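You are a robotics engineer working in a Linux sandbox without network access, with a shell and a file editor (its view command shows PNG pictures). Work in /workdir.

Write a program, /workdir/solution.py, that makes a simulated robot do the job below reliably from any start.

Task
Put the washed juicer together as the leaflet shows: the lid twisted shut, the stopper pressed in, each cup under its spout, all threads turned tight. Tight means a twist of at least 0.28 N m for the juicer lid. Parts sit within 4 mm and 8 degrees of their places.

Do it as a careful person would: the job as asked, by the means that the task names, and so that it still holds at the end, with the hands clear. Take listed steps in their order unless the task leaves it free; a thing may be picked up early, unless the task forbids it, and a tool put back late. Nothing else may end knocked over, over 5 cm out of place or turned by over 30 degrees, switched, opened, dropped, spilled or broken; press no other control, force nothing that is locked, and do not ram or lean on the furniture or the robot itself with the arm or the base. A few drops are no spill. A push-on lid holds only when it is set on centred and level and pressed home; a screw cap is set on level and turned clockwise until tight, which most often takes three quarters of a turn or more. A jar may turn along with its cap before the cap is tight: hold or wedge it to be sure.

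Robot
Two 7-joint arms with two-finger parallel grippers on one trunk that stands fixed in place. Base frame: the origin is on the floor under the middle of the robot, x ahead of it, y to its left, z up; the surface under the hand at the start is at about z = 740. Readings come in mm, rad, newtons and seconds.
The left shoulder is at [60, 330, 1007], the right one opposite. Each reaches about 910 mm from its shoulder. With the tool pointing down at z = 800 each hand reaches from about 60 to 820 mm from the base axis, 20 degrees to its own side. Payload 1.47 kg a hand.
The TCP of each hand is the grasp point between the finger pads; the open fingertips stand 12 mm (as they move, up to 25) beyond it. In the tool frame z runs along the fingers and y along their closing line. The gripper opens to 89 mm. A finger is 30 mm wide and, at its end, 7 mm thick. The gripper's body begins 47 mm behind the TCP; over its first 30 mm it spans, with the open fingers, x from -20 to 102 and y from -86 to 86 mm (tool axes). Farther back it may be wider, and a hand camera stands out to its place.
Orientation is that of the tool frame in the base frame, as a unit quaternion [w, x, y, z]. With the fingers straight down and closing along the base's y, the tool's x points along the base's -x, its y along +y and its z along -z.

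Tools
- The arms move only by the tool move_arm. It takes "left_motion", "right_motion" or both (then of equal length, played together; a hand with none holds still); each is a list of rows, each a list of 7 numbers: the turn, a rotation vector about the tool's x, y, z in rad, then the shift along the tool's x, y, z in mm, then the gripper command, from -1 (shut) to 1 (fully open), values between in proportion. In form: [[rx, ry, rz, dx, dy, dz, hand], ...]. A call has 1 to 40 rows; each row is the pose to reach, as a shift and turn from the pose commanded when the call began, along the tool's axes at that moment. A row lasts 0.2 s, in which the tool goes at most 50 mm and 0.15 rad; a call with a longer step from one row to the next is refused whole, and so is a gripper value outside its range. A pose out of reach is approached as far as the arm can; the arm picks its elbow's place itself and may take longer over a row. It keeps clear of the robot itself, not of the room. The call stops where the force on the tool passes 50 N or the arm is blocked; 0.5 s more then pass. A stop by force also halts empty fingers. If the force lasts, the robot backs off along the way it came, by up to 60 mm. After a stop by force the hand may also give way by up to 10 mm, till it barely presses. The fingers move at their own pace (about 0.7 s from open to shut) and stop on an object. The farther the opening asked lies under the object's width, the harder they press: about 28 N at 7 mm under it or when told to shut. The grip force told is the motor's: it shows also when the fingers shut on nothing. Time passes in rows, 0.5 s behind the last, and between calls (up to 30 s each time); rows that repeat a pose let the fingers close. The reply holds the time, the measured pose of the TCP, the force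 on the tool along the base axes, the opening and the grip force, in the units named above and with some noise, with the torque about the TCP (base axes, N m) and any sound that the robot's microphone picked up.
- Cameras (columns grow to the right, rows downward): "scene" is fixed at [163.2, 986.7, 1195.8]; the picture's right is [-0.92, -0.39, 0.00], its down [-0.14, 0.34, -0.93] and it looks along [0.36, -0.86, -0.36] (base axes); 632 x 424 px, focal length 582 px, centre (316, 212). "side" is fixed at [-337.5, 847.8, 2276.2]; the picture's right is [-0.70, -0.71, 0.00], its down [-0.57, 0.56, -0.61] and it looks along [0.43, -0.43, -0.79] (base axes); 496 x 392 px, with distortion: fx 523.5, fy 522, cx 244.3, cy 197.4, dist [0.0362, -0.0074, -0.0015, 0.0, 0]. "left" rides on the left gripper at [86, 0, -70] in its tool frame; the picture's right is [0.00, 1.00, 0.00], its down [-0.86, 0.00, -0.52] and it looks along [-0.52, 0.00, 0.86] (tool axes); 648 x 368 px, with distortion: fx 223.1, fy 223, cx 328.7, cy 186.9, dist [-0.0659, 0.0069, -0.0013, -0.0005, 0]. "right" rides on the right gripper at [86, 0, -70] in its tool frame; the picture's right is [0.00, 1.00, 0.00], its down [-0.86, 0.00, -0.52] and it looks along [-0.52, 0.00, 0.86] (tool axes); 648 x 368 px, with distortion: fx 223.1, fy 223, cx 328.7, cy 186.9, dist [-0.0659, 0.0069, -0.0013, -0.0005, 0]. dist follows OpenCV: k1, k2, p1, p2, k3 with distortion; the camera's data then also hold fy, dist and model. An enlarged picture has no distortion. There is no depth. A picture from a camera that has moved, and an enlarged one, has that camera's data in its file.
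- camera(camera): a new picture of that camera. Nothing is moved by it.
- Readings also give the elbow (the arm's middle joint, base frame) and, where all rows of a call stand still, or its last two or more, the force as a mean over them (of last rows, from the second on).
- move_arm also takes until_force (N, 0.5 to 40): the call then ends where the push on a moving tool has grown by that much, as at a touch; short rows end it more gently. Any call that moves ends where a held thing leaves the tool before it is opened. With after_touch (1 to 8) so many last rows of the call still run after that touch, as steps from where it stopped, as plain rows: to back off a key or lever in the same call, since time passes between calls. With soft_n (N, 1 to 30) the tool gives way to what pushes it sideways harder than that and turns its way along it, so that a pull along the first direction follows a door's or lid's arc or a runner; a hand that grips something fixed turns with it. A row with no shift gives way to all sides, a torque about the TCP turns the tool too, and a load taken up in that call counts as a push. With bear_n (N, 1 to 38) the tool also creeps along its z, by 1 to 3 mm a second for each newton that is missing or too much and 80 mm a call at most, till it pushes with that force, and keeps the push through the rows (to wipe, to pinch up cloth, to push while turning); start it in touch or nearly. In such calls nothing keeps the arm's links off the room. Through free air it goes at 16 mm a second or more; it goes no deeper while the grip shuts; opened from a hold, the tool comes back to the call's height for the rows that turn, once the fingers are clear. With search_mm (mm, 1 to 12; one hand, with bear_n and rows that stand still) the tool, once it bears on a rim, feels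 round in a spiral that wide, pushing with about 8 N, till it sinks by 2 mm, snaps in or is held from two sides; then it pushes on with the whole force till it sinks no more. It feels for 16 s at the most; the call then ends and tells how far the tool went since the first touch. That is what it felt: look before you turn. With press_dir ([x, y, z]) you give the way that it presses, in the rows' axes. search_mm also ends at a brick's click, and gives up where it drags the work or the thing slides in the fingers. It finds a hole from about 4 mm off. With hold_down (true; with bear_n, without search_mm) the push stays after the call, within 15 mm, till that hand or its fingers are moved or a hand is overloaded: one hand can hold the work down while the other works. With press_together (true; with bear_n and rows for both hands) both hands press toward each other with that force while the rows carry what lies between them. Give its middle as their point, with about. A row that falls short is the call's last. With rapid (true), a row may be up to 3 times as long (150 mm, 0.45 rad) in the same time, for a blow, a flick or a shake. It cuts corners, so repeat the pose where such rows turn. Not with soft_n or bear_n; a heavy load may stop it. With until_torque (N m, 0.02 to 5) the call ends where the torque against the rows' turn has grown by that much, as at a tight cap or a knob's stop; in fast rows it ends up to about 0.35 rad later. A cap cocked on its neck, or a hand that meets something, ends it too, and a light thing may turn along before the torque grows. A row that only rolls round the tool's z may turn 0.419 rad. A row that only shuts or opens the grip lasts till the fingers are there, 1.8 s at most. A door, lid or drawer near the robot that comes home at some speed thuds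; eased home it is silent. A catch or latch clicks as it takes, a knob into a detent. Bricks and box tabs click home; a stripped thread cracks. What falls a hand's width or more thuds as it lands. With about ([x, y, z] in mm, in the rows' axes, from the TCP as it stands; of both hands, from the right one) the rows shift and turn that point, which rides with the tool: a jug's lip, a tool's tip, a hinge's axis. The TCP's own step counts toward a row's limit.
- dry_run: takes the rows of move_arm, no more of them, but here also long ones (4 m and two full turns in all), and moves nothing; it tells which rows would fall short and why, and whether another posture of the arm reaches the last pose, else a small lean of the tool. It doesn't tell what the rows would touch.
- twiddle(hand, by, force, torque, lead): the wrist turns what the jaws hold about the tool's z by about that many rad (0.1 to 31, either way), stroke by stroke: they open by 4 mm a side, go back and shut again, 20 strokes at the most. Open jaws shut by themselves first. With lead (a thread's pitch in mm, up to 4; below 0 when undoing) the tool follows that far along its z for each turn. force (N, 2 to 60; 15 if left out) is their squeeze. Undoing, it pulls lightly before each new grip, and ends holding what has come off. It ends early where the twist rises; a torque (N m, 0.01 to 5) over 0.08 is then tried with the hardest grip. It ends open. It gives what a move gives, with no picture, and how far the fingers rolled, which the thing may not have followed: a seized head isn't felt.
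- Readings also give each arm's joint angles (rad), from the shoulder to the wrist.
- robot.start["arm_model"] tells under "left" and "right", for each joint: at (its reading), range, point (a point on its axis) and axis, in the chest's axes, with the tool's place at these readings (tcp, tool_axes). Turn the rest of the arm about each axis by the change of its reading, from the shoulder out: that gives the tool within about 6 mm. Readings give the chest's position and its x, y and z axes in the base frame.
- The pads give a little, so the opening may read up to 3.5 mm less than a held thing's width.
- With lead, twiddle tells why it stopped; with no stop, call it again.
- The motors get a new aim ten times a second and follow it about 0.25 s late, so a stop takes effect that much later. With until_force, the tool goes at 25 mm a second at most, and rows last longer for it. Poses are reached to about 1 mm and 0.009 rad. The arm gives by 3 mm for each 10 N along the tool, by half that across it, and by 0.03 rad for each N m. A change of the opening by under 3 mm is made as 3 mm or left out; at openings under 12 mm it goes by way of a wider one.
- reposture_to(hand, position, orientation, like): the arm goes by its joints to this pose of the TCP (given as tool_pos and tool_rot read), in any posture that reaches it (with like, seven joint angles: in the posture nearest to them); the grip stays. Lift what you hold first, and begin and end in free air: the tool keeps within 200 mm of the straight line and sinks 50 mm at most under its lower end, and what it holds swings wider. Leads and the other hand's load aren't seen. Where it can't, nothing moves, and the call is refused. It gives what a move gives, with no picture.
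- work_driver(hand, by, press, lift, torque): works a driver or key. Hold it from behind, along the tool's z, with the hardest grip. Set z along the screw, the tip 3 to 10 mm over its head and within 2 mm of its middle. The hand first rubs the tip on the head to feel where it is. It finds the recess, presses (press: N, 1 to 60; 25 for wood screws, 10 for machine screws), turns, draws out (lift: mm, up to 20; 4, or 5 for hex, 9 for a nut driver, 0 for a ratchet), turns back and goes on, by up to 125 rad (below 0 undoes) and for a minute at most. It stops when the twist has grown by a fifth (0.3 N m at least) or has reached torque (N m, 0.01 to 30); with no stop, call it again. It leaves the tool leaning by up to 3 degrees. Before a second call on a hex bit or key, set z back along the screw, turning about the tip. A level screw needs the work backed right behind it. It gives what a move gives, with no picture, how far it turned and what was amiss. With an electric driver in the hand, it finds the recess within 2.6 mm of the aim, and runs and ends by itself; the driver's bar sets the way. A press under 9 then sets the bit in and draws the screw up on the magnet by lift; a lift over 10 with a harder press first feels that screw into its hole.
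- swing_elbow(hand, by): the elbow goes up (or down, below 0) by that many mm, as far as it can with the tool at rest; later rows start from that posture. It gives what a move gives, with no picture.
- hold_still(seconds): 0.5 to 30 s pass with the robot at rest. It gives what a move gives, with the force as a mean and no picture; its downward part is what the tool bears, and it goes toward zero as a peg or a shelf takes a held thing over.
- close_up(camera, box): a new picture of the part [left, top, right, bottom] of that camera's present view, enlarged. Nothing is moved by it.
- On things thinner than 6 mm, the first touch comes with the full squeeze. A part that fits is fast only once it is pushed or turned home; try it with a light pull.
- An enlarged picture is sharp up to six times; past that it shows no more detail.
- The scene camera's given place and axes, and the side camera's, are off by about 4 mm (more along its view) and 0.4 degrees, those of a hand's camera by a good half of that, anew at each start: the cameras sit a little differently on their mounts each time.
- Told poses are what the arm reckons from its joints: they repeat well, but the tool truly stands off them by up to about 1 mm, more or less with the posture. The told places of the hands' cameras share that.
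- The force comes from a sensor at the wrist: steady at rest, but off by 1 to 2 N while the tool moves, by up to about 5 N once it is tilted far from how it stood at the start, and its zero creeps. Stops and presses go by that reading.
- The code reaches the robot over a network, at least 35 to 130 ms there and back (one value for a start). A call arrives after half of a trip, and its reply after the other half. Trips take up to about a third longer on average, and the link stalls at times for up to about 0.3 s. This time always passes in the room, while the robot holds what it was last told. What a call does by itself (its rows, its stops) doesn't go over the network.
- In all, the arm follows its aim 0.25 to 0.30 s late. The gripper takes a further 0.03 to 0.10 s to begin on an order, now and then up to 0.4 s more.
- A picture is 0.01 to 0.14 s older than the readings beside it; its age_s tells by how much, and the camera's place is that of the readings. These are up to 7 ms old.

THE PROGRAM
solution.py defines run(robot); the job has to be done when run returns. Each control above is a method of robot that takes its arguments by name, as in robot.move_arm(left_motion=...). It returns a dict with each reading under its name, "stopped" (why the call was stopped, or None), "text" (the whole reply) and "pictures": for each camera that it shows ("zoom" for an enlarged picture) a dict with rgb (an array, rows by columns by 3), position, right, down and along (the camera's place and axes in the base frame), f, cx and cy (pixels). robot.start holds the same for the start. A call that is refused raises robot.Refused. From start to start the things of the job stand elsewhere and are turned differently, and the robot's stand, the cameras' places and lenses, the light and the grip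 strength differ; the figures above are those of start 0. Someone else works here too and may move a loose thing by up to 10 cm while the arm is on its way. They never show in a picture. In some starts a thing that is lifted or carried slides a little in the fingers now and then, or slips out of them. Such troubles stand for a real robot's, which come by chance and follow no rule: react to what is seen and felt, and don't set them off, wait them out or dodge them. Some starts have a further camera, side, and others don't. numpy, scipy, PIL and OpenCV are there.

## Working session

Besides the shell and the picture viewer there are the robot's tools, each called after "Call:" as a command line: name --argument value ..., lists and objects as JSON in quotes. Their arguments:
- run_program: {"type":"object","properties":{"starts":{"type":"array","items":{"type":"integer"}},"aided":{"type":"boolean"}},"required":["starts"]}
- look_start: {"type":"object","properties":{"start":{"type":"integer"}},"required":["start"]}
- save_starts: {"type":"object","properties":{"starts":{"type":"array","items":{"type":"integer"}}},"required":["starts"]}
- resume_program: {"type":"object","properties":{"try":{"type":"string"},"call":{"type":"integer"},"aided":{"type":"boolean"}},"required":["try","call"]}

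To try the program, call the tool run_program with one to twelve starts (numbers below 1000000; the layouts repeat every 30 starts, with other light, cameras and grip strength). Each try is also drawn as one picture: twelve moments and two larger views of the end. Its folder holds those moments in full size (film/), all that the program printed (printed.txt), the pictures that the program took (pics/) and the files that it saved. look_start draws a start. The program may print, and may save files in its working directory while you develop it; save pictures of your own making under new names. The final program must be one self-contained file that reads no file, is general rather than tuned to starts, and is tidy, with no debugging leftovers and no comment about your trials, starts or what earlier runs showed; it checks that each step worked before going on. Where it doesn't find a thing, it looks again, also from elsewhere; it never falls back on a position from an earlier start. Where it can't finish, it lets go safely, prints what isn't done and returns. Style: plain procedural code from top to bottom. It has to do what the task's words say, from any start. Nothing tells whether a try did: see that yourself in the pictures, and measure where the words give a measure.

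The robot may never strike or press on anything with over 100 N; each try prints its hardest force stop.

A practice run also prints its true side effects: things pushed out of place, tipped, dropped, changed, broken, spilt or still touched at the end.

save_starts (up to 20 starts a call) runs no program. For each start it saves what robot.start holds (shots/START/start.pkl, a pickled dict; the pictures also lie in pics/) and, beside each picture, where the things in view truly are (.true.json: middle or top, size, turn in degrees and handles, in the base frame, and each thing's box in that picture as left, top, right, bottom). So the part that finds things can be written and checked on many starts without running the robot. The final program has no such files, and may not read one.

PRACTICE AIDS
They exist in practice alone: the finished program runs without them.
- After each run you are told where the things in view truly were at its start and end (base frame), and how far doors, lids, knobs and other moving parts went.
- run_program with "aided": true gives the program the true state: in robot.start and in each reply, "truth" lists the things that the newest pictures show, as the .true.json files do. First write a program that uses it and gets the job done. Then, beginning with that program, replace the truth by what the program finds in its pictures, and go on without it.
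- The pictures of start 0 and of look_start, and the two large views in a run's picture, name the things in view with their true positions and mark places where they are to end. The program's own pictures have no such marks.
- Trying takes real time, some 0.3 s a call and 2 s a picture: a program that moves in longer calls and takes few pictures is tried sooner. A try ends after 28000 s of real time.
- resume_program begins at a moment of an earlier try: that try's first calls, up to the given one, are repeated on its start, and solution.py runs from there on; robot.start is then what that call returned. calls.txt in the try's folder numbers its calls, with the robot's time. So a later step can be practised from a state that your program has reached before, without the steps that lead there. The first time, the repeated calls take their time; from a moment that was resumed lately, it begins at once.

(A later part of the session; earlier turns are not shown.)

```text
  File "/workdir/core.py", line 775, in travel
    follow_by_joints(hand, poses)
    ~~~~~~~~~~~~~~~~^^^^^^^^^^^^^
  File "/workdir/core.py", line 736, in follow_by_joints
    reposture(hand, piece[-1], posture(hand, piece[-1], joints_of(hand)))
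    ~~~~~~~~~^^^^^^^^^^^^^^^^^^^^^^^^^^^^^^^^^^^^^^^^^^^^^^^^^^^^^^^^^^^^
  File "/workdir/core.py", line 721, in reposture
    reply = call("reposture_to", hand=hand, position=goal[:3, 3].tolist(), orientation=[w, x, y, z],
  File "/workdir/dev.py", line 21, in call
    if S['n']>S.get('cap',1500) or time.time()-T0>2700: raise RuntimeError('dev cap')
                                                        ^^^^^^^^^^^^^^^^^^^^^^^^^^^^^
RuntimeError: dev cap

start 5: the program ran to its end; ended at 1491 s after 862 calls; force stops 0; side effects: juicer auger on the floor; picture: runs/049_start5/film.png
truly, at the start (base frame, mm): juicer motor middle [651.0, 103.0, 825.0], turned -92.0 degrees; black pulp cup middle [489.0, 326.0, 794.0], turned -92.0 degrees; white juice cup middle [486.0, -300.0, 794.0], turned -90.0 degrees; juicing bowl middle [704.0, 410.0, 777.0], turned -92.0 degrees; orange shaft seal middle [606.0, -105.0, 748.0], turned -90.0 degrees; white wiper cage middle [708.0, -132.0, 776.0], turned -90.0 degrees; juicer strainer middle [711.0, -280.0, 782.0], turned -90.0 degrees; brown auger middle [588.0, 344.0, 784.0], turned -92.0 degrees; black hopper middle [505.0, -130.0, 765.0], turned -90.0 degrees; red pusher middle [590.0, -300.0, 790.0], turned -90.0 degrees; orange pulp gate middle [563.0, -227.0, 762.0], turned -90.0 degrees; juicer lid middle [525.0, 480.0, 798.0], turned -92.0 degrees; orange juice stopper middle [596.0, -170.0, 757.0], turned -90.0 degrees; green tray middle [608.0, -205.0, 748.0], turned -90.0 degrees
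truly, at the end (base frame, mm): juicer motor middle [651.0, 103.0, 825.0], turned -92.0 degrees; black pulp cup middle [656.0, 206.0, 800.0], turned -154.0 degrees; white juice cup middle [649.0, -3.0, 800.0], turned -30.0 degrees; juicing bowl middle [651.0, 102.0, 898.0], turned -92.0 degrees; orange shaft seal middle [651.0, 102.0, 881.0], turned -107.0 degrees; white wiper cage middle [650.0, 102.0, 909.0], turned -91.0 degrees; juicer strainer middle [651.0, 101.0, 915.0], turned -92.0 degrees; brown auger middle [568.0, 95.0, 23.0], turned 117.0 degrees; black hopper middle [505.0, -130.0, 765.0], turned -90.0 degrees; red pusher middle [590.0, -300.0, 790.0], turned -90.0 degrees; orange pulp gate middle [654.0, 201.0, 907.0], turned -91.0 degrees; juicer lid middle [525.0, 480.0, 798.0], turned -92.0 degrees; orange juice stopper middle [648.0, 4.0, 905.0], turned -76.0 degrees; tea towel middle [200.0, -575.0, 999.0], its own corners [[416.0, -569.0, 847.0], [-3.0, -563.0, 833.0], [-12.0, -582.0, 852.0], [395.0, -591.0, 835.0]], 6% lying open
auger: the auger was dropped on purpose
auger: it was not recognised in the fingers
auger: the auger was dropped on purpose
Traceback (most recent call last):
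  File "/workdir/inject2.py", line 30, in run
    try: C.run(robot)
         ~~~~~^^^^^^^
  File "/workdir/core.py", line 1713, in run
    if not do_part(name):
           ~~~~~~~^^^^^^
  File "/workdir/inject2.py", line 22, in do_part
    if not dp(name):
           ~~^^^^^^
  File "/workdir/core.py", line 1689, in do_part
    if not find_missing(name, in_doubt=attempt > 0):
           ~~~~~~~~~~~~^^^^^^^^^^^^^^^^^^^^^^^^^^^^
  File "/workdir/core.py", line 1269, in find_missing
    find_stray(views, each)
    ~~~~~~~~~~^^^^^^^^^^^^^
  File "/workdir/core.py", line 1233, in find_stray
    pose, mark = examine(name, place)
                 ~~~~~~~^^^^^^^^^^^^^
  File "/workdir/dev.py", line 101, in examine
    P,m=ex(name,place); t=[t for t in S.get('raw') or [] if truthlib.NAMES.get(t['name'])==name]
        ~~^^^^^^^^^^^^
  File "/workdir/core.py", line 1214, in examine
    travel(hand, view_pose(hand, place, pointing(azimuth(hand, place) + aside, tilt), 130 + size))
    ~~~~~~^^^^^^^^^^^^^^^^^^^^^^^^^^^^^^^^^^^^^^^^^^^^^^^^^^^^^^^^^^^^^^^^^^^^^^^^^^^^^^^^^^^^^^^^
  File "/workdir/core.py", line 775, in travel
    follow_by_joints(hand, poses)
    ~~~~~~~~~~~~~~~~^^^^^^^^^^^^^
  File "/workdir/core.py", line 736, in follow_by_joints
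    reposture(hand, piece[-1], posture(hand, piece[-1], joints_of(hand)))
    ~~~~~~~~~^^^^^^^^^^^^^^^^^^^^^^^^^^^^^^^^^^^^^^^^^^^^^^^^^^^^^^^^^^^^
  File "/workdir/core.py", line 721, in reposture
    reply = call("reposture_to", hand=hand, position=goal[:3, 3].tolist(), orientation=[w, x, y, z],
  File "/workdir/dev.py", line 21, in call
    if S['n']>S.get('cap',1500) or time.time()-T0>2700: raise RuntimeError('dev cap')
                                                        ^^^^^^^^^^^^^^^^^^^^^^^^^^^^^
RuntimeError: dev cap

start 8: the program ran to its end; ended at 1073 s after 573 calls; force stops 0; side effects: none; picture: runs/049_start8/film.png
truly, at the start (base frame, mm): juicer motor middle [539.0, 115.0, 825.0], turned -85.0 degrees; black pulp cup middle [392.0, 336.0, 794.0], turned -91.0 degrees; white juice cup middle [386.0, -300.0, 794.0], turned -90.0 degrees; juicing bowl middle [606.0, 423.0, 777.0], turned -91.0 degrees; orange shaft seal middle [506.0, -105.0, 748.0], turned -90.0 degrees; white wiper cage middle [608.0, -132.0, 776.0], turned -90.0 degrees; juicer strainer middle [611.0, -280.0, 782.0], turned -90.0 degrees; brown auger middle [490.0, 356.0, 784.0], turned -91.0 degrees; black hopper middle [405.0, -130.0, 765.0], turned -90.0 degrees; red pusher middle [490.0, -300.0, 790.0], turned -90.0 degrees; orange pulp gate middle [463.0, -227.0, 762.0], turned -90.0 degrees; juicer lid middle [425.0, 490.0, 798.0], turned -91.0 degrees; orange juice stopper middle [496.0, -170.0, 757.0], turned -90.0 degrees; green tray middle [508.0, -205.0, 748.0], turned -90.0 degrees
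truly, at the end (base frame, mm): juicer motor middle [539.0, 115.0, 825.0], turned -85.0 degrees; black pulp cup middle [529.0, 218.0, 800.0], turned -146.0 degrees; white juice cup middle [547.0, 10.0, 800.0], turned -24.0 degrees; juicing bowl middle [538.0, 115.0, 898.0], turned -85.0 degrees; orange shaft seal middle [538.0, 114.0, 881.0], turned -57.0 degrees; white wiper cage middle [608.0, -132.0, 776.0], turned -90.0 degrees; juicer strainer middle [611.0, -280.0, 782.0], turned -90.0 degrees; brown auger middle [490.0, 356.0, 784.0], turned -91.0 degrees; black hopper middle [485.0, -129.0, 765.0], turned -87.0 degrees; red pusher middle [490.0, -300.0, 790.0], turned -90.0 degrees; orange pulp gate middle [372.0, -7.0, 753.0], turned -105.0 degrees; juicer lid middle [425.0, 490.0, 798.0], turned -91.0 degrees; orange juice stopper middle [547.0, 17.0, 905.0], turned -69.0 degrees; tea towel middle [100.0, -575.0, 999.0], its own corners [[316.0, -569.0, 847.0], [-103.0, -563.0, 833.0], [-112.0, -582.0, 852.0], [295.0, -591.0, 835.0]], 6% lying open; green tray middle [508.0, -205.0, 748.0], turned -90.0 degrees
gate: the gate was dropped on purpose
gate: the gate is not where it was
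gate: the gate is not where it was
gate: the gate is not where it was
Traceback (most recent call last):
  File "/workdir/inject2.py", line 30, in run
    try: C.run(robot)
         ~~~~~^^^^^^^
  File "/workdir/core.py", line 1713, in run
    if not do_part(name):
           ~~~~~~~^^^^^^
  File "/workdir/inject2.py", line 22, in do_part
    if not dp(name):
           ~~^^^^^^
  File "/workdir/core.py", line 1689, in do_part
    if not find_missing(name, in_doubt=attempt > 0):
           ~~~~~~~~~~~~^^^^^^^^^^^^^^^^^^^^^^^^^^^^
  File "/workdir/core.py", line 1269, in find_missing
    find_stray(views, each)
    ~~~~~~~~~~^^^^^^^^^^^^^
  File "/workdir/core.py", line 1233, in find_stray
    pose, mark = examine(name, place)
                 ~~~~~~~^^^^^^^^^^^^^
  File "/workdir/dev.py", line 101, in examine
    P,m=ex(name,place); t=[t for t in S.get('raw') or [] if truthlib.NAMES.get(t['name'])==name]
        ~~^^^^^^^^^^^^
  File "/workdir/core.py", line 1214, in examine
    travel(hand, view_pose(hand, place, pointing(azimuth(hand, place) + aside, tilt), 130 + size))
    ~~~~~~^^^^^^^^^^^^^^^^^^^^^^^^^^^^^^^^^^^^^^^^^^^^^^^^^^^^^^^^^^^^^^^^^^^^^^^^^^^^^^^^^^^^^^^^
  File "/workdir/core.py", line 775, in travel
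    follow_by_joints(hand, poses)
    ~~~~~~~~~~~~~~~~^^^^^^^^^^^^^
  File "/workdir/core.py", line 736, in follow_by_joints
    reposture(hand, piece[-1], posture(hand, piece[-1], joints_of(hand)))
    ~~~~~~~~~^^^^^^^^^^^^^^^^^^^^^^^^^^^^^^^^^^^^^^^^^^^^^^^^^^^^^^^^^^^^
  File "/workdir/core.py", line 721, in reposture
    reply = call("reposture_to", hand=hand, position=goal[:3, 3].tolist(), orientation=[w, x, y, z],
  File "/workdir/dev.py", line 21, in call
    if S['n']>S.get('cap',1500) or time.time()-T0>2700: raise RuntimeError('dev cap')
                                                        ^^^^^^^^^^^^^^^^^^^^^^^^^^^^^
RuntimeError: dev cap

start 13: the program ran to its end; ended at 1623 s after 1047 calls; force stops 0; side effects: none; picture: runs/049_start13/film.png
truly, at the start (base frame, mm): juicer motor middle [606.0, -3.0, 825.0], turned -89.0 degrees; black pulp cup middle [447.0, 215.0, 794.0], turned -90.0 degrees; white juice cup middle [436.0, -400.0, 794.0], turned -90.0 degrees; juicing bowl middle [660.0, 306.0, 777.0], turned -90.0 degrees; orange shaft seal middle [556.0, -205.0, 748.0], turned -90.0 degrees; white wiper cage middle [658.0, -232.0, 776.0], turned -90.0 degrees; juicer strainer middle [661.0, -380.0, 782.0], turned -90.0 degrees; brown auger middle [546.0, 236.0, 784.0], turned -90.0 degrees; black hopper middle [455.0, -230.0, 765.0], turned -90.0 degrees; red pusher middle [540.0, -400.0, 790.0], turned -90.0 degrees; orange pulp gate middle [513.0, -327.0, 762.0], turned -90.0 degrees; juicer lid middle [478.0, 370.0, 798.0], turned -90.0 degrees; orange juice stopper middle [546.0, -270.0, 757.0], turned -90.0 degrees; green tray middle [558.0, -305.0, 748.0], turned -90.0 degrees
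truly, at the end (base frame, mm): juicer motor middle [606.0, -3.0, 825.0], turned -89.0 degrees; black pulp cup middle [605.0, 100.0, 800.0], turned -139.0 degrees; white juice cup middle [607.0, -107.0, 800.0], turned -15.0 degrees; juicing bowl middle [607.0, -3.0, 898.0], turned -91.0 degrees; orange shaft seal middle [606.0, -3.0, 881.0], turned -64.0 degrees; white wiper cage middle [607.0, -4.0, 909.0], turned -91.0 degrees; juicer strainer middle [607.0, -5.0, 915.0], turned -91.0 degrees; brown auger middle [606.0, -4.0, 927.0], turned -90.0 degrees; black hopper middle [606.0, -2.0, 1034.0], turned -61.0 degrees; red pusher middle [568.0, -277.0, 765.0], turned -4.0 degrees; orange pulp gate middle [607.0, 96.0, 907.0], turned -91.0 degrees; juicer lid middle [607.0, -3.0, 975.0], turned 70.0 degrees; orange juice stopper middle [605.0, -101.0, 905.0], turned -76.0 degrees; green tray middle [558.0, -305.0, 748.0], turned -90.0 degrees; tea towel middle [150.0, -675.0, 999.0], its own corners [[366.0, -669.0, 847.0], [-53.0, -663.0, 833.0], [-62.0, -682.0, 852.0], [345.0, -691.0, 835.0]], 6% lying open
strainer: the strainer was dropped on purpose
auger: the auger was dropped on purpose
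auger: the auger was dropped on purpose
auger: the auger slipped out of the fingers
auger: it was not recognised in the fingers
pusher: the pusher was dropped on purpose
Traceback (most recent call last):
  File "/workdir/inject2.py", line 30, in run
    try: C.run(robot)
         ~~~~~^^^^^^^
  File "/workdir/core.py", line 1713, in run
    if not do_part(name):
           ~~~~~~~^^^^^^
  File "/workdir/inject2.py", line 22, in do_part
    if not dp(name):
           ~~^^^^^^
  File "/workdir/core.py", line 1689, in do_part
    if not find_missing(name, in_doubt=attempt > 0):
           ~~~~~~~~~~~~^^^^^^^^^^^^^^^^^^^^^^^^^^^^
  File "/workdir/core.py", line 1269, in find_missing
    find_stray(views, each)
    ~~~~~~~~~~^^^^^^^^^^^^^
  File "/workdir/core.py", line 1233, in find_stray
    pose, mark = examine(name, place)
                 ~~~~~~~^^^^^^^^^^^^^
  File "/workdir/dev.py", line 101, in examine
    P,m=ex(name,place); t=[t for t in S.get('raw') or [] if truthlib.NAMES.get(t['name'])==name]
        ~~^^^^^^^^^^^^
  File "/workdir/core.py", line 1214, in examine
    travel(hand, view_pose(hand, place, pointing(azimuth(hand, place) + aside, tilt), 130 + size))
    ~~~~~~^^^^^^^^^^^^^^^^^^^^^^^^^^^^^^^^^^^^^^^^^^^^^^^^^^^^^^^^^^^^^^^^^^^^^^^^^^^^^^^^^^^^^^^^
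  File "/workdir/core.py", line 775, in travel
    follow_by_joints(hand, poses)
    ~~~~~~~~~~~~~~~~^^^^^^^^^^^^^
  File "/workdir/core.py", line 736, in follow_by_joints
    reposture(hand, piece[-1], posture(hand, piece[-1], joints_of(hand)))
    ~~~~~~~~~^^^^^^^^^^^^^^^^^^^^^^^^^^^^^^^^^^^^^^^^^^^^^^^^^^^^^^^^^^^^
  File "/workdir/core.py", line 721, in reposture
    reply = call("reposture_to", hand=hand, position=goal[:3, 3].tolist(), orientation=[w, x, y, z],
  File "/workdir/dev.py", line 21, in call
    if S['n']>S.get('cap',1500) or time.time()-T0>2700: raise RuntimeError('dev cap')
                                                        ^^^^^^^^^^^^^^^^^^^^^^^^^^^^^
RuntimeError: dev cap

start 16: the program ran to its end; ended at 1686 s after 1092 calls; force stops 0; side effects: juicer pusher is still touched; picture: runs/049_start16/film.png
truly, at the start (base frame, mm): juicer motor middle [546.0, 99.0, 825.0], turned -86.0 degrees; black pulp cup middle [388.0, 333.0, 794.0], turned -90.0 degrees; white juice cup middle [386.0, -300.0, 794.0], turned -90.0 degrees; juicing bowl middle [600.0, 425.0, 777.0], turned -90.0 degrees; orange shaft seal middle [506.0, -105.0, 748.0], turned -90.0 degrees; white wiper cage middle [608.0, -132.0, 776.0], turned -90.0 degrees; juicer strainer middle [611.0, -280.0, 782.0], turned -90.0 degrees; brown auger middle [486.0, 355.0, 784.0], turned -90.0 degrees; black hopper middle [405.0, -130.0, 765.0], turned -90.0 degrees; red pusher middle [490.0, -300.0, 790.0], turned -90.0 degrees; orange pulp gate middle [463.0, -227.0, 762.0], turned -90.0 degrees; juicer lid middle [418.0, 488.0, 798.0], turned -90.0 degrees; orange juice stopper middle [496.0, -170.0, 757.0], turned -90.0 degrees; green tray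 middle [508.0, -205.0, 748.0], turned -90.0 degrees; blue tray middle [508.0, 425.0, 746.0], turned -90.0 degrees
truly, at the end (base frame, mm): juicer motor middle [547.0, 100.0, 825.0], turned -86.0 degrees; black pulp cup middle [539.0, 204.0, 800.0], turned -146.0 degrees; white juice cup middle [554.0, -5.0, 800.0], turned -26.0 degrees; juicing bowl middle [547.0, 99.0, 898.0], turned -88.0 degrees; orange shaft seal middle [547.0, 99.0, 881.0], turned -65.0 degrees; white wiper cage middle [547.0, 98.0, 909.0], turned -87.0 degrees; juicer strainer middle [549.0, 99.0, 915.0], turned -88.0 degrees; brown auger middle [547.0, 100.0, 927.0], turned -86.0 degrees; black hopper middle [547.0, 100.0, 1034.0], turned -57.0 degrees; red pusher middle [402.0, -7.0, 823.0], turned -35.0 degrees; orange pulp gate middle [543.0, 198.0, 907.0], turned -88.0 degrees; juicer lid middle [547.0, 99.0, 975.0], turned 43.0 degrees; orange juice stopper middle [551.0, 1.0, 905.0], turned -72.0 degrees; green tray middle [508.0, -205.0, 748.0], turned -90.0 degrees
stopper: the stopper was dropped on purpose
auger: the auger was dropped on purpose
auger: the auger was dropped on purpose
pusher: the pusher was dropped on purpose
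Traceback (most recent call last):
  File "/workdir/inject2.py", line 30, in run
    try: C.run(robot)
         ~~~~~^^^^^^^
  File "/workdir/core.py", line 1713, in run
    if not do_part(name):
           ~~~~~~~^^^^^^
  File "/workdir/inject2.py", line 22, in do_part
    if not dp(name):
           ~~^^^^^^
  File "/workdir/core.py", line 1696, in do_part
    fit_part(name)
    ~~~~~~~~^^^^^^
  File "/workdir/dev.py", line 83, in fit_part
    try: return fp(name)
                ~~^^^^^^
  File "/workdir/core.py", line 1618, in fit_part
    if insert(hand, name, plan["turn"]) and ("thread" not in part or screw_down(hand, name)):
       ~~~~~~^^^^^^^^^^^^^^^^^^^^^^^^^^
  File "/workdir/core.py", line 1501, in insert
    travel(hand, peek_pose(hand, name, over_seat(name, turn)))
    ~~~~~~^^^^^^^^^^^^^^^^^^^^^^^^^^^^^^^^^^^^^^^^^^^^^^^^^^^^
  File "/workdir/core.py", line 777, in travel
    follow(hand, poses)
    ~~~~~~^^^^^^^^^^^^^
  File "/workdir/core.py", line 729, in follow
    check_arrival(hand, play(hand, piece), piece[-1])
                        ~~~~^^^^^^^^^^^^^
  File "/workdir/core.py", line 705, in play
    return check_hold(hand, call("move_arm", **{hand + "_motion": np.array(rows).tolist()}, **options))
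                            ~~~~^^^^^^^^^^^^^^^^^^^^^^^^^^^^^^^^^^^^^^^^^^^^^^^^^^^^^^^^^^^^^^^^^^^^^^
  File "/workdir/dev.py", line 21, in call
    if S['n']>S.get('cap',1500) or time.time()-T0>2700: raise RuntimeError('dev cap')
                                                        ^^^^^^^^^^^^^^^^^^^^^^^^^^^^^
RuntimeError: dev cap

start 21: the program ran to its end; ended at 1126 s after 625 calls; force stops 0; side effects: none; picture: runs/049_start21/film.png
truly, at the start (base frame, mm): juicer motor middle [602.0, 109.0, 825.0], turned -89.0 degrees; black pulp cup middle [444.0, 330.0, 794.0], turned -91.0 degrees; white juice cup middle [439.0, -304.0, 794.0], turned -91.0 degrees; juicing bowl middle [658.0, 419.0, 777.0], turned -91.0 degrees; orange shaft seal middle [561.0, -111.0, 748.0], turned -91.0 degrees; white wiper cage middle [663.0, -139.0, 776.0], turned -91.0 degrees; juicer strainer middle [664.0, -287.0, 782.0], turned -91.0 degrees; brown auger middle [542.0, 351.0, 784.0], turned -91.0 degrees; black hopper middle [460.0, -135.0, 765.0], turned -91.0 degrees; red pusher middle [543.0, -305.0, 790.0], turned -91.0 degrees; orange pulp gate middle [517.0, -232.0, 762.0], turned -91.0 degrees; juicer lid middle [477.0, 485.0, 798.0], turned -91.0 degrees; orange juice stopper middle [550.0, -176.0, 757.0], turned -91.0 degrees; green tray middle [562.0, -211.0, 748.0], turned -91.0 degrees
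truly, at the end (base frame, mm): juicer motor middle [602.0, 109.0, 825.0], turned -89.0 degrees; black pulp cup middle [599.0, 214.0, 800.0], turned -149.0 degrees; white juice cup middle [605.0, 6.0, 800.0], turned -29.0 degrees; juicing bowl middle [602.0, 109.0, 898.0], turned -90.0 degrees; orange shaft seal middle [602.0, 109.0, 881.0], turned -87.0 degrees; white wiper cage middle [663.0, -139.0, 776.0], turned -91.0 degrees; juicer strainer middle [664.0, -287.0, 782.0], turned -91.0 degrees; brown auger middle [542.0, 351.0, 784.0], turned -91.0 degrees; black hopper middle [460.0, -135.0, 765.0], turned -91.0 degrees; red pusher middle [543.0, -306.0, 790.0], turned -91.0 degrees; orange pulp gate middle [470.0, 20.0, 746.0], turned 30.0 degrees; juicer lid middle [477.0, 485.0, 798.0], turned -91.0 degrees; orange juice stopper middle [602.0, 11.0, 905.0], turned -76.0 degrees; tea towel middle [150.0, -575.0, 999.0], its own corners [[365.0, -569.0, 847.0], [-53.0, -563.0, 833.0], [-62.0, -582.0, 852.0], [345.0, -591.0, 835.0]], 6% lying open
gate: the gate was dropped on purpose
gate: the gate is not where it was
Traceback (most recent call last):
  File "/workdir/inject2.py", line 30, in run
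    try: C.run(robot)
         ~~~~~^^^^^^^
  File "/workdir/core.py", line 1713, in run
    if not do_part(name):
           ~~~~~~~^^^^^^
  File "/workdir/inject2.py", line 22, in do_part
    if not dp(name):
           ~~^^^^^^
  File "/workdir/core.py", line 1698, in do_part
    set_aside(name if plan_aside(name) else in_the_way(name))
    ~~~~~~~~~^^^^^^^^^^^^^^^^^^^^^^^^^^^^^^^^^^^^^^^^^^^^^^^^
  File "/workdir/dev.py", line 109, in set_aside
    try: su(name)
         ~~^^^^^^
  File "/workdir/core.py", line 1655, in set_aside
    plan = take(name, plan_aside)
  File "/workdir/inject2.py", line 9, in take
    plan=take0(name,planner)
  File "/workdir/core.py", line 1390, in take
    first = sight(hand, name)
  File "/workdir/core.py", line 1303, in sight
    travel(hand, view_pose(hand, target, pointing(azimuth(hand, target), 30), 150 + radius_of(name)))
    ~~~~~~^^^^^^^^^^^^^^^^^^^^^^^^^^^^^^^^^^^^^^^^^^^^^^^^^^^^^^^^^^^^^^^^^^^^^^^^^^^^^^^^^^^^^^^^^^^
  File "/workdir/core.py", line 775, in travel
    follow_by_joints(hand, poses)
    ~~~~~~~~~~~~~~~~^^^^^^^^^^^^^
  File "/workdir/core.py", line 736, in follow_by_joints
    reposture(hand, piece[-1], posture(hand, piece[-1], joints_of(hand)))
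    ~~~~~~~~~^^^^^^^^^^^^^^^^^^^^^^^^^^^^^^^^^^^^^^^^^^^^^^^^^^^^^^^^^^^^
  File "/workdir/core.py", line 721, in reposture
    reply = call("reposture_to", hand=hand, position=goal[:3, 3].tolist(), orientation=[w, x, y, z],
  File "/workdir/dev.py", line 21, in call
    if S['n']>S.get('cap',1500) or time.time()-T0>2700: raise RuntimeError('dev cap')
                                                        ^^^^^^^^^^^^^^^^^^^^^^^^^^^^^
RuntimeError: dev cap

start 26: the program ran to its end; ended at 1705 s after 926 calls; force stops 0; side effects: none; picture: runs/049_start26/film.png
truly, at the start (base frame, mm): juicer motor middle [542.0, 104.0, 825.0], turned -81.0 degrees; black pulp cup middle [384.0, 329.0, 794.0], turned -91.0 degrees; white juice cup middle [386.0, -300.0, 794.0], turned -90.0 degrees; juicing bowl middle [597.0, 418.0, 777.0], turned -91.0 degrees; orange shaft seal middle [506.0, -105.0, 748.0], turned -90.0 degrees; white wiper cage middle [608.0, -132.0, 776.0], turned -90.0 degrees; juicer strainer middle [611.0, -280.0, 782.0], turned -90.0 degrees; brown auger middle [483.0, 350.0, 784.0], turned -91.0 degrees; black hopper middle [405.0, -130.0, 765.0], turned -90.0 degrees; red pusher middle [490.0, -300.0, 790.0], turned -90.0 degrees; orange pulp gate middle [463.0, -227.0, 762.0], turned -90.0 degrees; juicer lid middle [416.0, 483.0, 798.0], turned -91.0 degrees; orange juice stopper middle [496.0, -170.0, 757.0], turned -90.0 degrees; green tray middle [508.0, -205.0, 748.0], turned -90.0 degrees
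truly, at the end (base frame, mm): juicer motor middle [542.0, 104.0, 825.0], turned -81.0 degrees; black pulp cup middle [527.0, 207.0, 800.0], turned -142.0 degrees; white juice cup middle [558.0, 1.0, 800.0], turned -60.0 degrees; juicing bowl middle [543.0, 104.0, 898.0], turned -80.0 degrees; orange shaft seal middle [543.0, 104.0, 881.0], turned -53.0 degrees; white wiper cage middle [542.0, 103.0, 909.0], turned -81.0 degrees; juicer strainer middle [544.0, 102.0, 915.0], turned -82.0 degrees; brown auger middle [380.0, 111.0, 763.0], turned -71.0 degrees; black hopper middle [404.0, -132.0, 765.0], turned -90.0 degrees; red pusher middle [490.0, -301.0, 790.0], turned -90.0 degrees; orange pulp gate middle [525.0, 202.0, 907.0], turned -79.0 degrees; juicer lid middle [416.0, 483.0, 798.0], turned -91.0 degrees; orange juice stopper middle [559.0, 8.0, 905.0], turned -64.0 degrees; tea towel middle [100.0, -575.0, 999.0], its own corners [[315.0, -569.0, 847.0], [-103.0, -563.0, 833.0], [-112.0, -582.0, 852.0], [295.0, -591.0, 835.0]], 6% lying open; blue tray middle [505.0, 419.0, 746.0], turned -91.0 degrees
white cup: the white cup was dropped on purpose
auger: the auger was dropped on purpose
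auger: the right arm did not get where it was sent
auger: the right arm did not get where it was sent
auger: the right arm did not get where it was sent
Traceback (most recent call last):
  File "/workdir/inject2.py", line 30, in run
    try: C.run(robot)
         ~~~~~^^^^^^^
  File "/workdir/core.py", line 1713, in run
    if not do_part(name):
           ~~~~~~~^^^^^^
  File "/workdir/inject2.py", line 22, in do_part
    if not dp(name):
           ~~^^^^^^
  File "/workdir/core.py", line 1689, in do_part
    if not find_missing(name, in_doubt=attempt > 0):
           ~~~~~~~~~~~~^^^^^^^^^^^^^^^^^^^^^^^^^^^^
  File "/workdir/core.py", line 1269, in find_missing
    find_stray(views, each)
    ~~~~~~~~~~^^^^^^^^^^^^^
  File "/workdir/core.py", line 1233, in find_stray
    pose, mark = examine(name, place)
                 ~~~~~~~^^^^^^^^^^^^^
  File "/workdir/dev.py", line 101, in examine
    P,m=ex(name,place); t=[t for t in S.get('raw') or [] if truthlib.NAMES.get(t['name'])==name]
        ~~^^^^^^^^^^^^
  File "/workdir/core.py", line 1214, in examine
    travel(hand, view_pose(hand, place, pointing(azimuth(hand, place) + aside, tilt), 130 + size))
    ~~~~~~^^^^^^^^^^^^^^^^^^^^^^^^^^^^^^^^^^^^^^^^^^^^^^^^^^^^^^^^^^^^^^^^^^^^^^^^^^^^^^^^^^^^^^^^
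  File "/workdir/core.py", line 775, in travel
    follow_by_joints(hand, poses)
    ~~~~~~~~~~~~~~~~^^^^^^^^^^^^^
  File "/workdir/core.py", line 736, in follow_by_joints
    reposture(hand, piece[-1], posture(hand, piece[-1], joints_of(hand)))
    ~~~~~~~~~^^^^^^^^^^^^^^^^^^^^^^^^^^^^^^^^^^^^^^^^^^^^^^^^^^^^^^^^^^^^
  File "/workdir/core.py", line 721, in reposture
    reply = call("reposture_to", hand=hand, position=goal[:3, 3].tolist(), orientation=[w, x, y, z],
  File "/workdir/dev.py", line 21, in call
    if S['n']>S.get('cap',1500) or time.time()-T0>2700: raise RuntimeError('dev cap')
                                                        ^^^^^^^^^^^^^^^^^^^^^^^^^^^^^
RuntimeError: dev cap

start 29: the program ran to its end; ended at 1798 s after 1148 calls; force stops 0; side effects: none; picture: runs/049_start29/film.png
truly, at the start (base frame, mm): juicer motor middle [542.0, 56.0, 825.0], turned -88.0 degrees; black pulp cup middle [378.0, 270.0, 794.0], turned -88.0 degrees; white juice cup middle [386.0, -350.0, 794.0], turned -90.0 degrees; juicing bowl middle [587.0, 370.0, 777.0], turned -88.0 degrees; orange shaft seal middle [506.0, -155.0, 748.0], turned -90.0 degrees; white wiper cage middle [608.0, -182.0, 776.0], turned -90.0 degrees; juicer strainer middle [611.0, -330.0, 782.0], turned -90.0 degrees; brown auger middle [475.0, 295.0, 784.0], turned -88.0 degrees; black hopper middle [405.0, -180.0, 765.0], turned -90.0 degrees; red pusher middle [490.0, -350.0, 790.0], turned -90.0 degrees; orange pulp gate middle [463.0, -277.0, 762.0], turned -90.0 degrees; juicer lid middle [402.0, 426.0, 798.0], turned -88.0 degrees; orange juice stopper middle [496.0, -220.0, 757.0], turned -90.0 degrees; green tray middle [508.0, -255.0, 748.0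], turned -90.0 degrees; blue tray middle [495.0, 366.0, 746.0], turned -88.0 degrees
truly, at the end (base frame, mm): juicer motor middle [542.0, 56.0, 825.0], turned -88.0 degrees; black pulp cup middle [540.0, 161.0, 800.0], turned -131.0 degrees; white juice cup middle [546.0, -48.0, 800.0], turned -28.0 degrees; juicing bowl middle [542.0, 55.0, 898.0], turned -88.0 degrees; orange shaft seal middle [541.0, 55.0, 881.0], turned -58.0 degrees; white wiper cage middle [543.0, 55.0, 909.0], turned -88.0 degrees; juicer strainer middle [544.0, 55.0, 915.0], turned -58.0 degrees; brown auger middle [543.0, 56.0, 927.0], turned -88.0 degrees; black hopper middle [542.0, 54.0, 1034.0], turned -58.0 degrees; red pusher middle [541.0, -248.0, 765.0], turned -144.0 degrees; orange pulp gate middle [540.0, 154.0, 907.0], turned -88.0 degrees; juicer lid middle [542.0, 55.0, 975.0], turned 62.0 degrees; orange juice stopper middle [545.0, -43.0, 905.0], turned 4.0 degrees; tea towel middle [100.0, -625.0, 999.0], its own corners [[316.0, -619.0, 847.0], [-103.0, -613.0, 833.0], [-112.0, -632.0, 852.0], [295.0, -641.0, 835.0]], 6% lying open
stopper: the stopper was dropped on purpose
auger: the auger was dropped on purpose
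auger: it was not recognised in the fingers
auger: the auger was dropped on purpose
auger: it was not recognised in the fingers
pusher: the pusher was dropped on purpose
Traceback (most recent call last):
  File "/workdir/inject2.py", line 30, in run
    try: C.run(robot)
         ~~~~~^^^^^^^
  File "/workdir/core.py", line 1713, in run
    if not do_part(name):
           ~~~~~~~^^^^^^
  File "/workdir/inject2.py", line 22, in do_part
    if not dp(name):
           ~~^^^^^^
  File "/workdir/core.py", line 1698, in do_part
    set_aside(name if plan_aside(name) else in_the_way(name))
    ~~~~~~~~~^^^^^^^^^^^^^^^^^^^^^^^^^^^^^^^^^^^^^^^^^^^^^^^^
  File "/workdir/dev.py", line 109, in set_aside
    try: su(name)
         ~~^^^^^^
  File "/workdir/core.py", line 1655, in set_aside
    plan = take(name, plan_aside)
  File "/workdir/inject2.py", line 9, in take
    plan=take0(name,planner)
  File "/workdir/core.py", line 1390, in take
    first = sight(hand, name)
  File "/workdir/core.py", line 1303, in sight
    travel(hand, view_pose(hand, target, pointing(azimuth(hand, target), 30), 150 + radius_of(name)))
    ~~~~~~^^^^^^^^^^^^^^^^^^^^^^^^^^^^^^^^^^^^^^^^^^^^^^^^^^^^^^^^^^^^^^^^^^^^^^^^^^^^^^^^^^^^^^^^^^^
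  File "/workdir/core.py", line 775, in travel
    follow_by_joints(hand, poses)
    ~~~~~~~~~~~~~~~~^^^^^^^^^^^^^
  File "/workdir/core.py", line 736, in follow_by_joints
    reposture(hand, piece[-1], posture(hand, piece[-1], joints_of(hand)))
    ~~~~~~~~~^^^^^^^^^^^^^^^^^^^^^^^^^^^^^^^^^^^^^^^^^^^^^^^^^^^^^^^^^^^^
  File "/workdir/core.py", line 721, in reposture
    reply = call("reposture_to", hand=hand, position=goal[:3, 3].tolist(), orientation=[w, x, y, z],
  File "/workdir/dev.py", line 21, in call
    if S['n']>S.get('cap',1500) or time.time()-T0>2700: raise RuntimeError('dev cap')
                                                        ^^^^^^^^^^^^^^^^^^^^^^^^^^^^^
RuntimeError: dev cap
```

```bash
cd /workdir && ls && head -c 600 solution.py && wc -l core.py final_v5.py && cat ev2.sh && cat build.sh
```

```text
__pycache__
build.sh
chk.py
core.py
core_v5.py
dev.py
dropdata.py
e1.py
e10.py
e11.py
e12.py
e13.py
e14.py
e15.py
e16.py
e17.py
e18.py
e19.py
e2.py
e3.py
e4.py
e5.py
e6.py
e7.py
e8.py
e9.py
ed.py
ev.sh
ev2.sh
fall.py
final_v2.py
final_v3.py
final_v4.py
final_v5.py
fstat.py
inject.py
inject2.py
kin.py
lib.py
loadfits.pkl
lst.py
lst2.py
lst3.py
m.png
m2.png
m_left.png
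m_right.png
mont.py
mounts.pkl
o0.txt
o1.txt
pics
pt.sh
runs
shots
show.py
show2.py
solution.py
src
src_tmp
src_v1
src_v3
src_v4
start0
stub.py
t1.py
t10.py
t11.py
t12.py
t13.py
t14.py
t15.py
t16.py
t17.py
t18.py
t19.py
t2.py
t20.py
t21.py
t22.py
t3.py
t4.py
t5.py
t6.py
t7.py
t8.py
t9.py
tools.py
tplan.py
truthlib.py
tune.pkl
tune.py
vt.py
import sys; sys.path.insert(0,'/workdir')
import inject2
def run(robot): inject2.run(robot)
  1724 core.py
  1698 final_v5.py
  3422 total
for d in /workdir/runs/$1_start*; do echo "== $(basename $d)"; grep -h "EXAMINE\|RIGHTING\|REFUSED\|SETBACK\|leant\|crack\|blocked\|^\[[0-9]*\] end" $d/dev.txt | grep -v "on purpose" | sed -e "s/('true tilt',/T/; s/, 'err', array(/ /; s/\['black cup.*\] table/table/" | awk '/RIGHTING/{k=$3 $4 $6; if(k==last) next; last=k} !/RIGHTING/{last=""} {print}' | cut -c1-140 | head -${2:-45}; done
cd /workdir; cat src/*.py > core.py
```

```bash
cd /workdir && cat src/g_job.py
```

```text
# ---------------------------------------------------------------- the job

def take(name, planner):
    """Pick a loose part up; returns the planner's plan of the grip."""
    plan = planner(name)
    if plan is None:
        raise Setback("there is no room to grip it")
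    hand = plan["hand"]
    rest(OTHER[hand])
    first = sight(hand, name)
    plan = planner(name, [hand]) or plan
    grasp, width = plan["grasp"], plan["width"]
    set_grip(hand, width + PARTS[name]["grip"]["gap"])
    pose = world["poses"][name]
    travel(hand, shifted(pose @ grasp, way_out(name, pose, grasp)))
    second = look(hand, around(alone(name), pose, 12))
    pose, mark = fit([first, second], alone(name), pose, leeway(name, pose, 2), scene(without=[name]), 1000)
    if mark < least_mark(name, pose) - 0.05:
        lose(name)
    world["poses"][name] = pose
    out = way_out(name, pose, grasp)
    move(hand, shifted(pose @ grasp, out), exact=True)
    if feel_way(hand, -out, 4, 6):
        if apart(tool(hand), pose @ grasp) > (7 if toppled(pose) else grip_depth(name) - 9):
            world["failed grips"].append(pose @ grasp)
            move(hand, shifted(pose @ grasp, out))
            raise Setback("the fingers met something on their way down")
        move(hand, shifted(tool(hand), unit(out) * 1.5))
    held = set_grip(hand, max(0, width - 8))
    if not max(width - 7, 1.5) < held < width + 4.5:
        world["failed grips"].append(pose @ grasp)
        let_go(hand, name, out)
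        raise Setback("the fingers did not close on it")
    world["holding"][hand], world["load"] = name, inverse(tool(hand)) @ pose
    move(hand, lifted(name, pose) @ inverse(world["load"]), step=20)
    return plan


def let_go(hand, name, out):
    world["holding"][hand] = None
    set_grip(hand, opening(hand) + PARTS[name]["grip"]["gap"] - 2)
    feel_way(hand, out, 5, 10)


def fingertips_at(point, axes):
    """The tool's pose with these axes at which the lowest edge of its shut fingertips is at the point."""
    return frame(point - axes @ (-min(15, 3 * lean_of(axes)), 0, fingertip(0)), axes)


def touch(hand, pose):
    """Lower the shut fingertips until they touch something, which has to be at about this pose."""
    move(hand, shifted(pose, UP * 7), exact=True)
    if not feel_way(hand, UP * -12, 1, 3) or abs(tool(hand)[2, 3] - pose[2, 3]) > 4:
        raise Setback(f"the {hand} hand did not find what it was to press on")


def lift_off(hand):
    """Lift a hand that presses; its aim lies well below where it stands."""
    play(hand, [shifted(tool(hand), UP * rise) for rise in (20, 40, 60)])


def hold_bowl(name, working):
    """Press the bowl down with the free hand's fingertips, across from the spout that this part goes into."""
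    hand, point = OTHER[working], rim_point(name)
    away = unit(point - seat_of(name)[:3, 3] * (1, 1, 0) - UP * point[2])
    points, options = gripper_points(0), []
    for heading, tilt in itertools.product(range(-90, 91, 10), range(0, 46, 5)):
        pose = fingertips_at(point, pointing(heading, tilt))
        intrusion = max(0, ((point - carried(pose, points)) @ away).max() - 50)
        options.append((strain(hand, pose) + tilt / 15 + intrusion / 8, pose))
    pose = min(options, key=lambda option: option[0])[1]
    set_grip(hand, 0)
    travel(hand, shifted(pose, UP * 30))
    world["pressing"][hand] = point
    touch(hand, pose)
    bear(hand, [tool(hand)] * 5, 16, hold_down=True)


def release_bowl():
    """Take away the hand that holds the bowl down, if one does."""
    for hand in list(world["pressing"]):
        del world["pressing"][hand]
        lift_off(hand)
        rest(hand)


def press_home(hand, name):
    """Press a part that stands in its hole with the shut fingertips, until it is heard to snap in and stays.

    The hand gives way sideways, since a part that is dragged askew does not snap.
    """
    pose = fingertips_at(carried(pose_of(name), UP * height_of(name)), tool(hand)[:3, :3])
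    set_grip(hand, 0)
    for force in PARTS[name]["snap"]:
        touch(hand, pose)
        bear(hand, [tool(hand)] * 12, force, soft_n=1)
        lift_off(hand)
        if world["last sound"] == "snap":
            return


def foot(hand):
    return (tool(hand) @ world["load"])[2, 3]


def turned(hand, angles):
    """The tool's poses when it turns the held part about its own upright axis."""
    axis = frame((tool(hand) @ world["load"])[:3, 3])
    return [axis @ upright(yaw=angle) @ inverse(axis) @ tool(hand) for angle in angles]


def over_seat(name, turn, z=None):
    """The tool's pose that holds the part upright over its seat, with its foot at z or clear of the stack."""
    seat = seat_of(name) @ upright(yaw=turn)
    return at_height(seat, z or passing_height(name, seat[:3, 3])) @ inverse(world["load"])


def insert(hand, name, turn):
    """Set the held part on its seat, by sight and then by feel; tells whether it went all the way down."""
    part = PARTS[name]
    travel(hand, peek_pose(hand, name, over_seat(name, turn)))
    check_load(hand)
    if find_stack(hand, name) is None:
        raise Setback("the juicer was not recognised")
    travel(hand, over_seat(name, turn))
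    entry, home = world["table"] + part["entry"], seat_of(name)[2, 3] + part.get("thread", 0)
    if foot(hand) > entry + 20 and feel_way(hand, UP * (entry + 12 - foot(hand)), 5, 6):
        return False
    check_load(hand)
    move(hand, over_seat(name, turn, entry + 7), step=5, exact=True)
    free = load_on(hand)[0]
    if part.get("nested"):
        home = max(home, entry + foot(hand) - carried(tool(hand), gripper_points(opening(hand)))[:, 2].min())
    deep_enough = home + part.get("margin", 4.5)
    feel_way(hand, UP * (home - 6 - foot(hand)), 1.5, 3)
    if foot(hand) > deep_enough:
        bear(hand, [tool(hand)] * 2, min(part["push"], GENTLE_PUSH), search_mm=4)
    for sweep in (1, -1, -1) if "twist" in part else ():
        poses = turned(hand, np.linspace(0, sweep * part["twist"], 22))
        if foot(hand) > home + 2.5 and bear(hand, poses, 4, until_torque=0.1)["stopped"]:
            bear(hand, [tool(hand)] * 8, part["push"])
    if part["push"] > GENTLE_PUSH:
        bear(hand, [tool(hand)] * 8, part["push"])
    unload(hand, free)
    return foot(hand) < deep_enough


def twist_on(hand, slack):
    """The torque in N m about the held part's upright axis, beyond that of the slack reading."""
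    force, torque = np.subtract(load_on(hand), slack)
    lever = (tool(hand) - tool(hand) @ world["load"])[:3, 3] / 1000
    return (torque + np.cross(lever, force))[2]


def reachable_turn(hand, angles):
    return list(itertools.takewhile(lambda pose: strain(hand, pose) < 12, turned(hand, angles)))


def stroke(hand, sense, free):
    """The poses of the next stroke that turns the held part; takes a new grip first if the wrist is at its end."""
    angles = sense * np.arange(1, 41) * 1.3
    if len(reachable_turn(hand, angles)) < 15:
        name, width = world["holding"][hand], opening(hand)
        world["holding"][hand] = None
        set_grip(hand, width + 12)
        follow(hand, reachable_turn(hand, -sense * np.arange(1, 17) * 7.5))
        set_grip(hand, width - 8)
        world["holding"][hand] = name
        unload(hand, free)
    return reachable_turn(hand, angles) or [tool(hand)]


def tighten(hand, slack):
    """Turn on in small steps from where the thread has begun to bind; tells whether the twist got tight."""
    for _ in range(30):
        twist = twist_on(hand, slack)
        if twist >= TIGHT:
            return True
        play(hand, turned(hand, [-np.clip(8.0 * (TIGHT - twist), 0.5, 1.0)]))
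    return False


def screw_down(hand, name):
    """Turn the lid clockwise until it is tight, and tell whether that worked; if not, undo it again."""
    slack, total = load_on(hand), 0.0
    for _ in range(14):
        poses, before = stroke(hand, -1, slack[0]), yaw_of(tool(hand))
        tight = bear(hand, poses, PARTS[name]["push"], until_torque=0.3)["stopped"] and tighten(hand, slack)
        total += wrap(before - yaw_of(tool(hand)))
        unload(hand, slack[0])
        if tight and (total > 110 or foot(hand) < seat_of(name)[2, 3] + 2.5):
            return True
        if tight:
            break
    for _ in range(int(min(total, 200) / 40) + 1):
        follow(hand, stroke(hand, 1, slack[0]))
        unload(hand, slack[0])
    return False


def check_seat(hand, name, turn):
    """Look at a part on its seat, from several sides if need be: its pose if it is seen, and whether it sits right."""
    spread = (1.2, 1.2, 3, 1.5, 1.5, 2 * ("symmetry" in PARTS[name]))
    middle, seen = UP * height_of(name) / 2, None
    for aside, tilt in ((0, 10), (-50, 20), (50, 20)):
        world["poses"][name] = seat = seat_of(name) @ upright(yaw=turn)
        target = carried(seat, UP * height_of(name) * 0.9)
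        travel(hand, view_pose(hand, target, pointing(azimuth(hand, target) + aside, tilt), 130 + radius_of(name)))
        view = find_stack(hand, name)
        if view is None:
            continue
        seat = seat_of(name) @ upright(yaw=turn)
        pose, mark = fit([view], alone(name), seat, spread, scene(without=[name]))
        if mark < GOOD_MARK:
            continue
        seen = pose
        if np.linalg.norm(carried(pose, middle) - carried(seat, middle)) < 3.5 and lean_of(pose) < 5:
            return upright((*carried(pose, middle)[:2], seat[2, 3]), yaw_of(pose)), True
    return seen, False


def settle(hand):
    """Let the held part sink onto its seat, and centre it there with another grip."""
    width, world["holding"][hand] = opening(hand), None
    set_grip(hand, width + 8)
    set_grip(hand, 0)


def fit_part(name):
    """Take a part, fit it on its seat and see that it sits there."""
    part, plan = PARTS[name], take(name, plan_grip)
    hand, gripped = plan["hand"], world["load"]
    if part.get("held_down"):
        outward = unit((seat_of(name) - pose_of("bowl"))[:3, 3] * (1, 1, 0))
        travel(hand, shifted(over_seat(name, plan["turn"]), outward * 50 + UP * 15))
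        hold_bowl(name, hand)
    for _ in range(3):
        if insert(hand, name, plan["turn"]) and ("thread" not in part or screw_down(hand, name)):
            break
        move(hand, shifted(tool(hand), UP * (passing_height(name, seat_of(name)[:3, 3]) - foot(hand))), step=5)
        world["load"] = gripped
    else:
        raise Setback("it would not go in")
    world["poses"][name] = pose = tool(hand) @ world["load"]
    if part.get("nested"):
        settle(hand)
    let_go(hand, name, way_out(name, pose, inverse(world["load"])))
    if "snap" in part:
        press_home(hand, name)
    release_bowl()
    turn = yaw_of(pose) - yaw_of(seat_of(name))
    pose, seated = check_seat(hand, name, turn)
    felt_home = "thread" in part or "snap" in part and world["last sound"] == "snap"
    if felt_home and not seated:
        pose, seated = seat_of(name) @ upright(yaw=turn), True
    if pose is None:
        lose(name)
    world["poses"][name] = pose
    if not seated or "snap" in part and not felt_home:
        raise Setback("it does not sit right")
    world["fitted"][name] = inverse(world["poses"]["motor"]) @ pose


def put_back(hand):
    """Set the part that is still in the fingers down where it was to stand."""
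    name = world["holding"][hand]
    pose = world["poses"][name]
    travel(hand, lifted(name, pose) @ inverse(world["load"]))
    feel_way(hand, UP * (pose[2, 3] - 8 - foot(hand)), 2, 3)
    let_go(hand, name, way_out(name, pose, inverse(world["load"])))


def set_aside(name):
    """Take a part to a bare place, to stand it up or to get it out of the way."""
    plan = take(name, plan_aside)
    hand, pose = plan["hand"], plan["rest"]
    world["poses"][name] = pose
    travel(hand, lifted(name, pose) @ plan["grasp"])
    if not toppled(pose):
        check_load(hand)
    put_back(hand)


def in_the_way(name):
    """The loose part that stands nearest to this one, if it is near enough to hinder the hand; else the part itself."""
    middle = middle_of(name, pose_of(name))
    gaps = {other: np.linalg.norm(middle_of(other, pose) - middle) - 2 * radius_of(other)
            for other, pose in neighbours(name).items()}
    return min((other for other in gaps if gaps[other] < 90), key=gaps.get, default=name)


def clear_hands():
    """Bring both hands back to rest, empty and open."""
    release_bowl()
    for hand in HANDS:
        if world["holding"][hand]:
            put_back(hand)
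    for hand in HANDS:
        rest(hand)
        set_grip(hand, FULL_OPENING)


def do_part(name):
    """Fit one part, starting afresh after each setback; tells whether it is done."""
    for attempt in range(12):
        try:
            if attempt or not world["poses"]:
                clear_hands()
            if not find_missing(name, in_doubt=attempt > 0):
                print(f"{name}: not found")
                return False
            for hand in HANDS:
                if hand not in world["heights"]:
                    calibrate(hand)
            if not toppled(pose_of(name)) and plan_grip(name):
                fit_part(name)
                return True
            set_aside(name if plan_aside(name) else in_the_way(name))
        except Setback as setback:
            print(f"{name}: {setback}")
    return False


def run(robot):
    world.clear()
    world.update({
        "robot": robot, "reading": robot.start, "last sound": None, "arms": robot.start["arm_model"],
        "lens": robot.start["pictures"], "mount": dict.fromkeys(HANDS, frame(CAMERA_PLACE, CAMERA_AXES)),
        "table": TABLE, "heights": {}, "worktop": {}, "bare": np.zeros((0, 3)),
        "poses": {}, "last seen": {}, "fitted": {}, "failed grips": [],
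        "asked": dict.fromkeys(HANDS, FULL_OPENING), "holding": dict.fromkeys(HANDS), "load": None, "pressing": {}})
    for name in ORDER:
        if not do_part(name):
            break
    for _ in range(2):
        try:
            clear_hands()
            break
        except Setback as setback:
            print(f"clearing the hands: {setback}")
    if world["last sound"] == "pop":
        world["fitted"].pop("stopper", None)
    missing = [name for name in ORDER if name not in world["fitted"]]
    print("Not done: " + ", ".join(missing) if missing else "The juicer is put together.")
```

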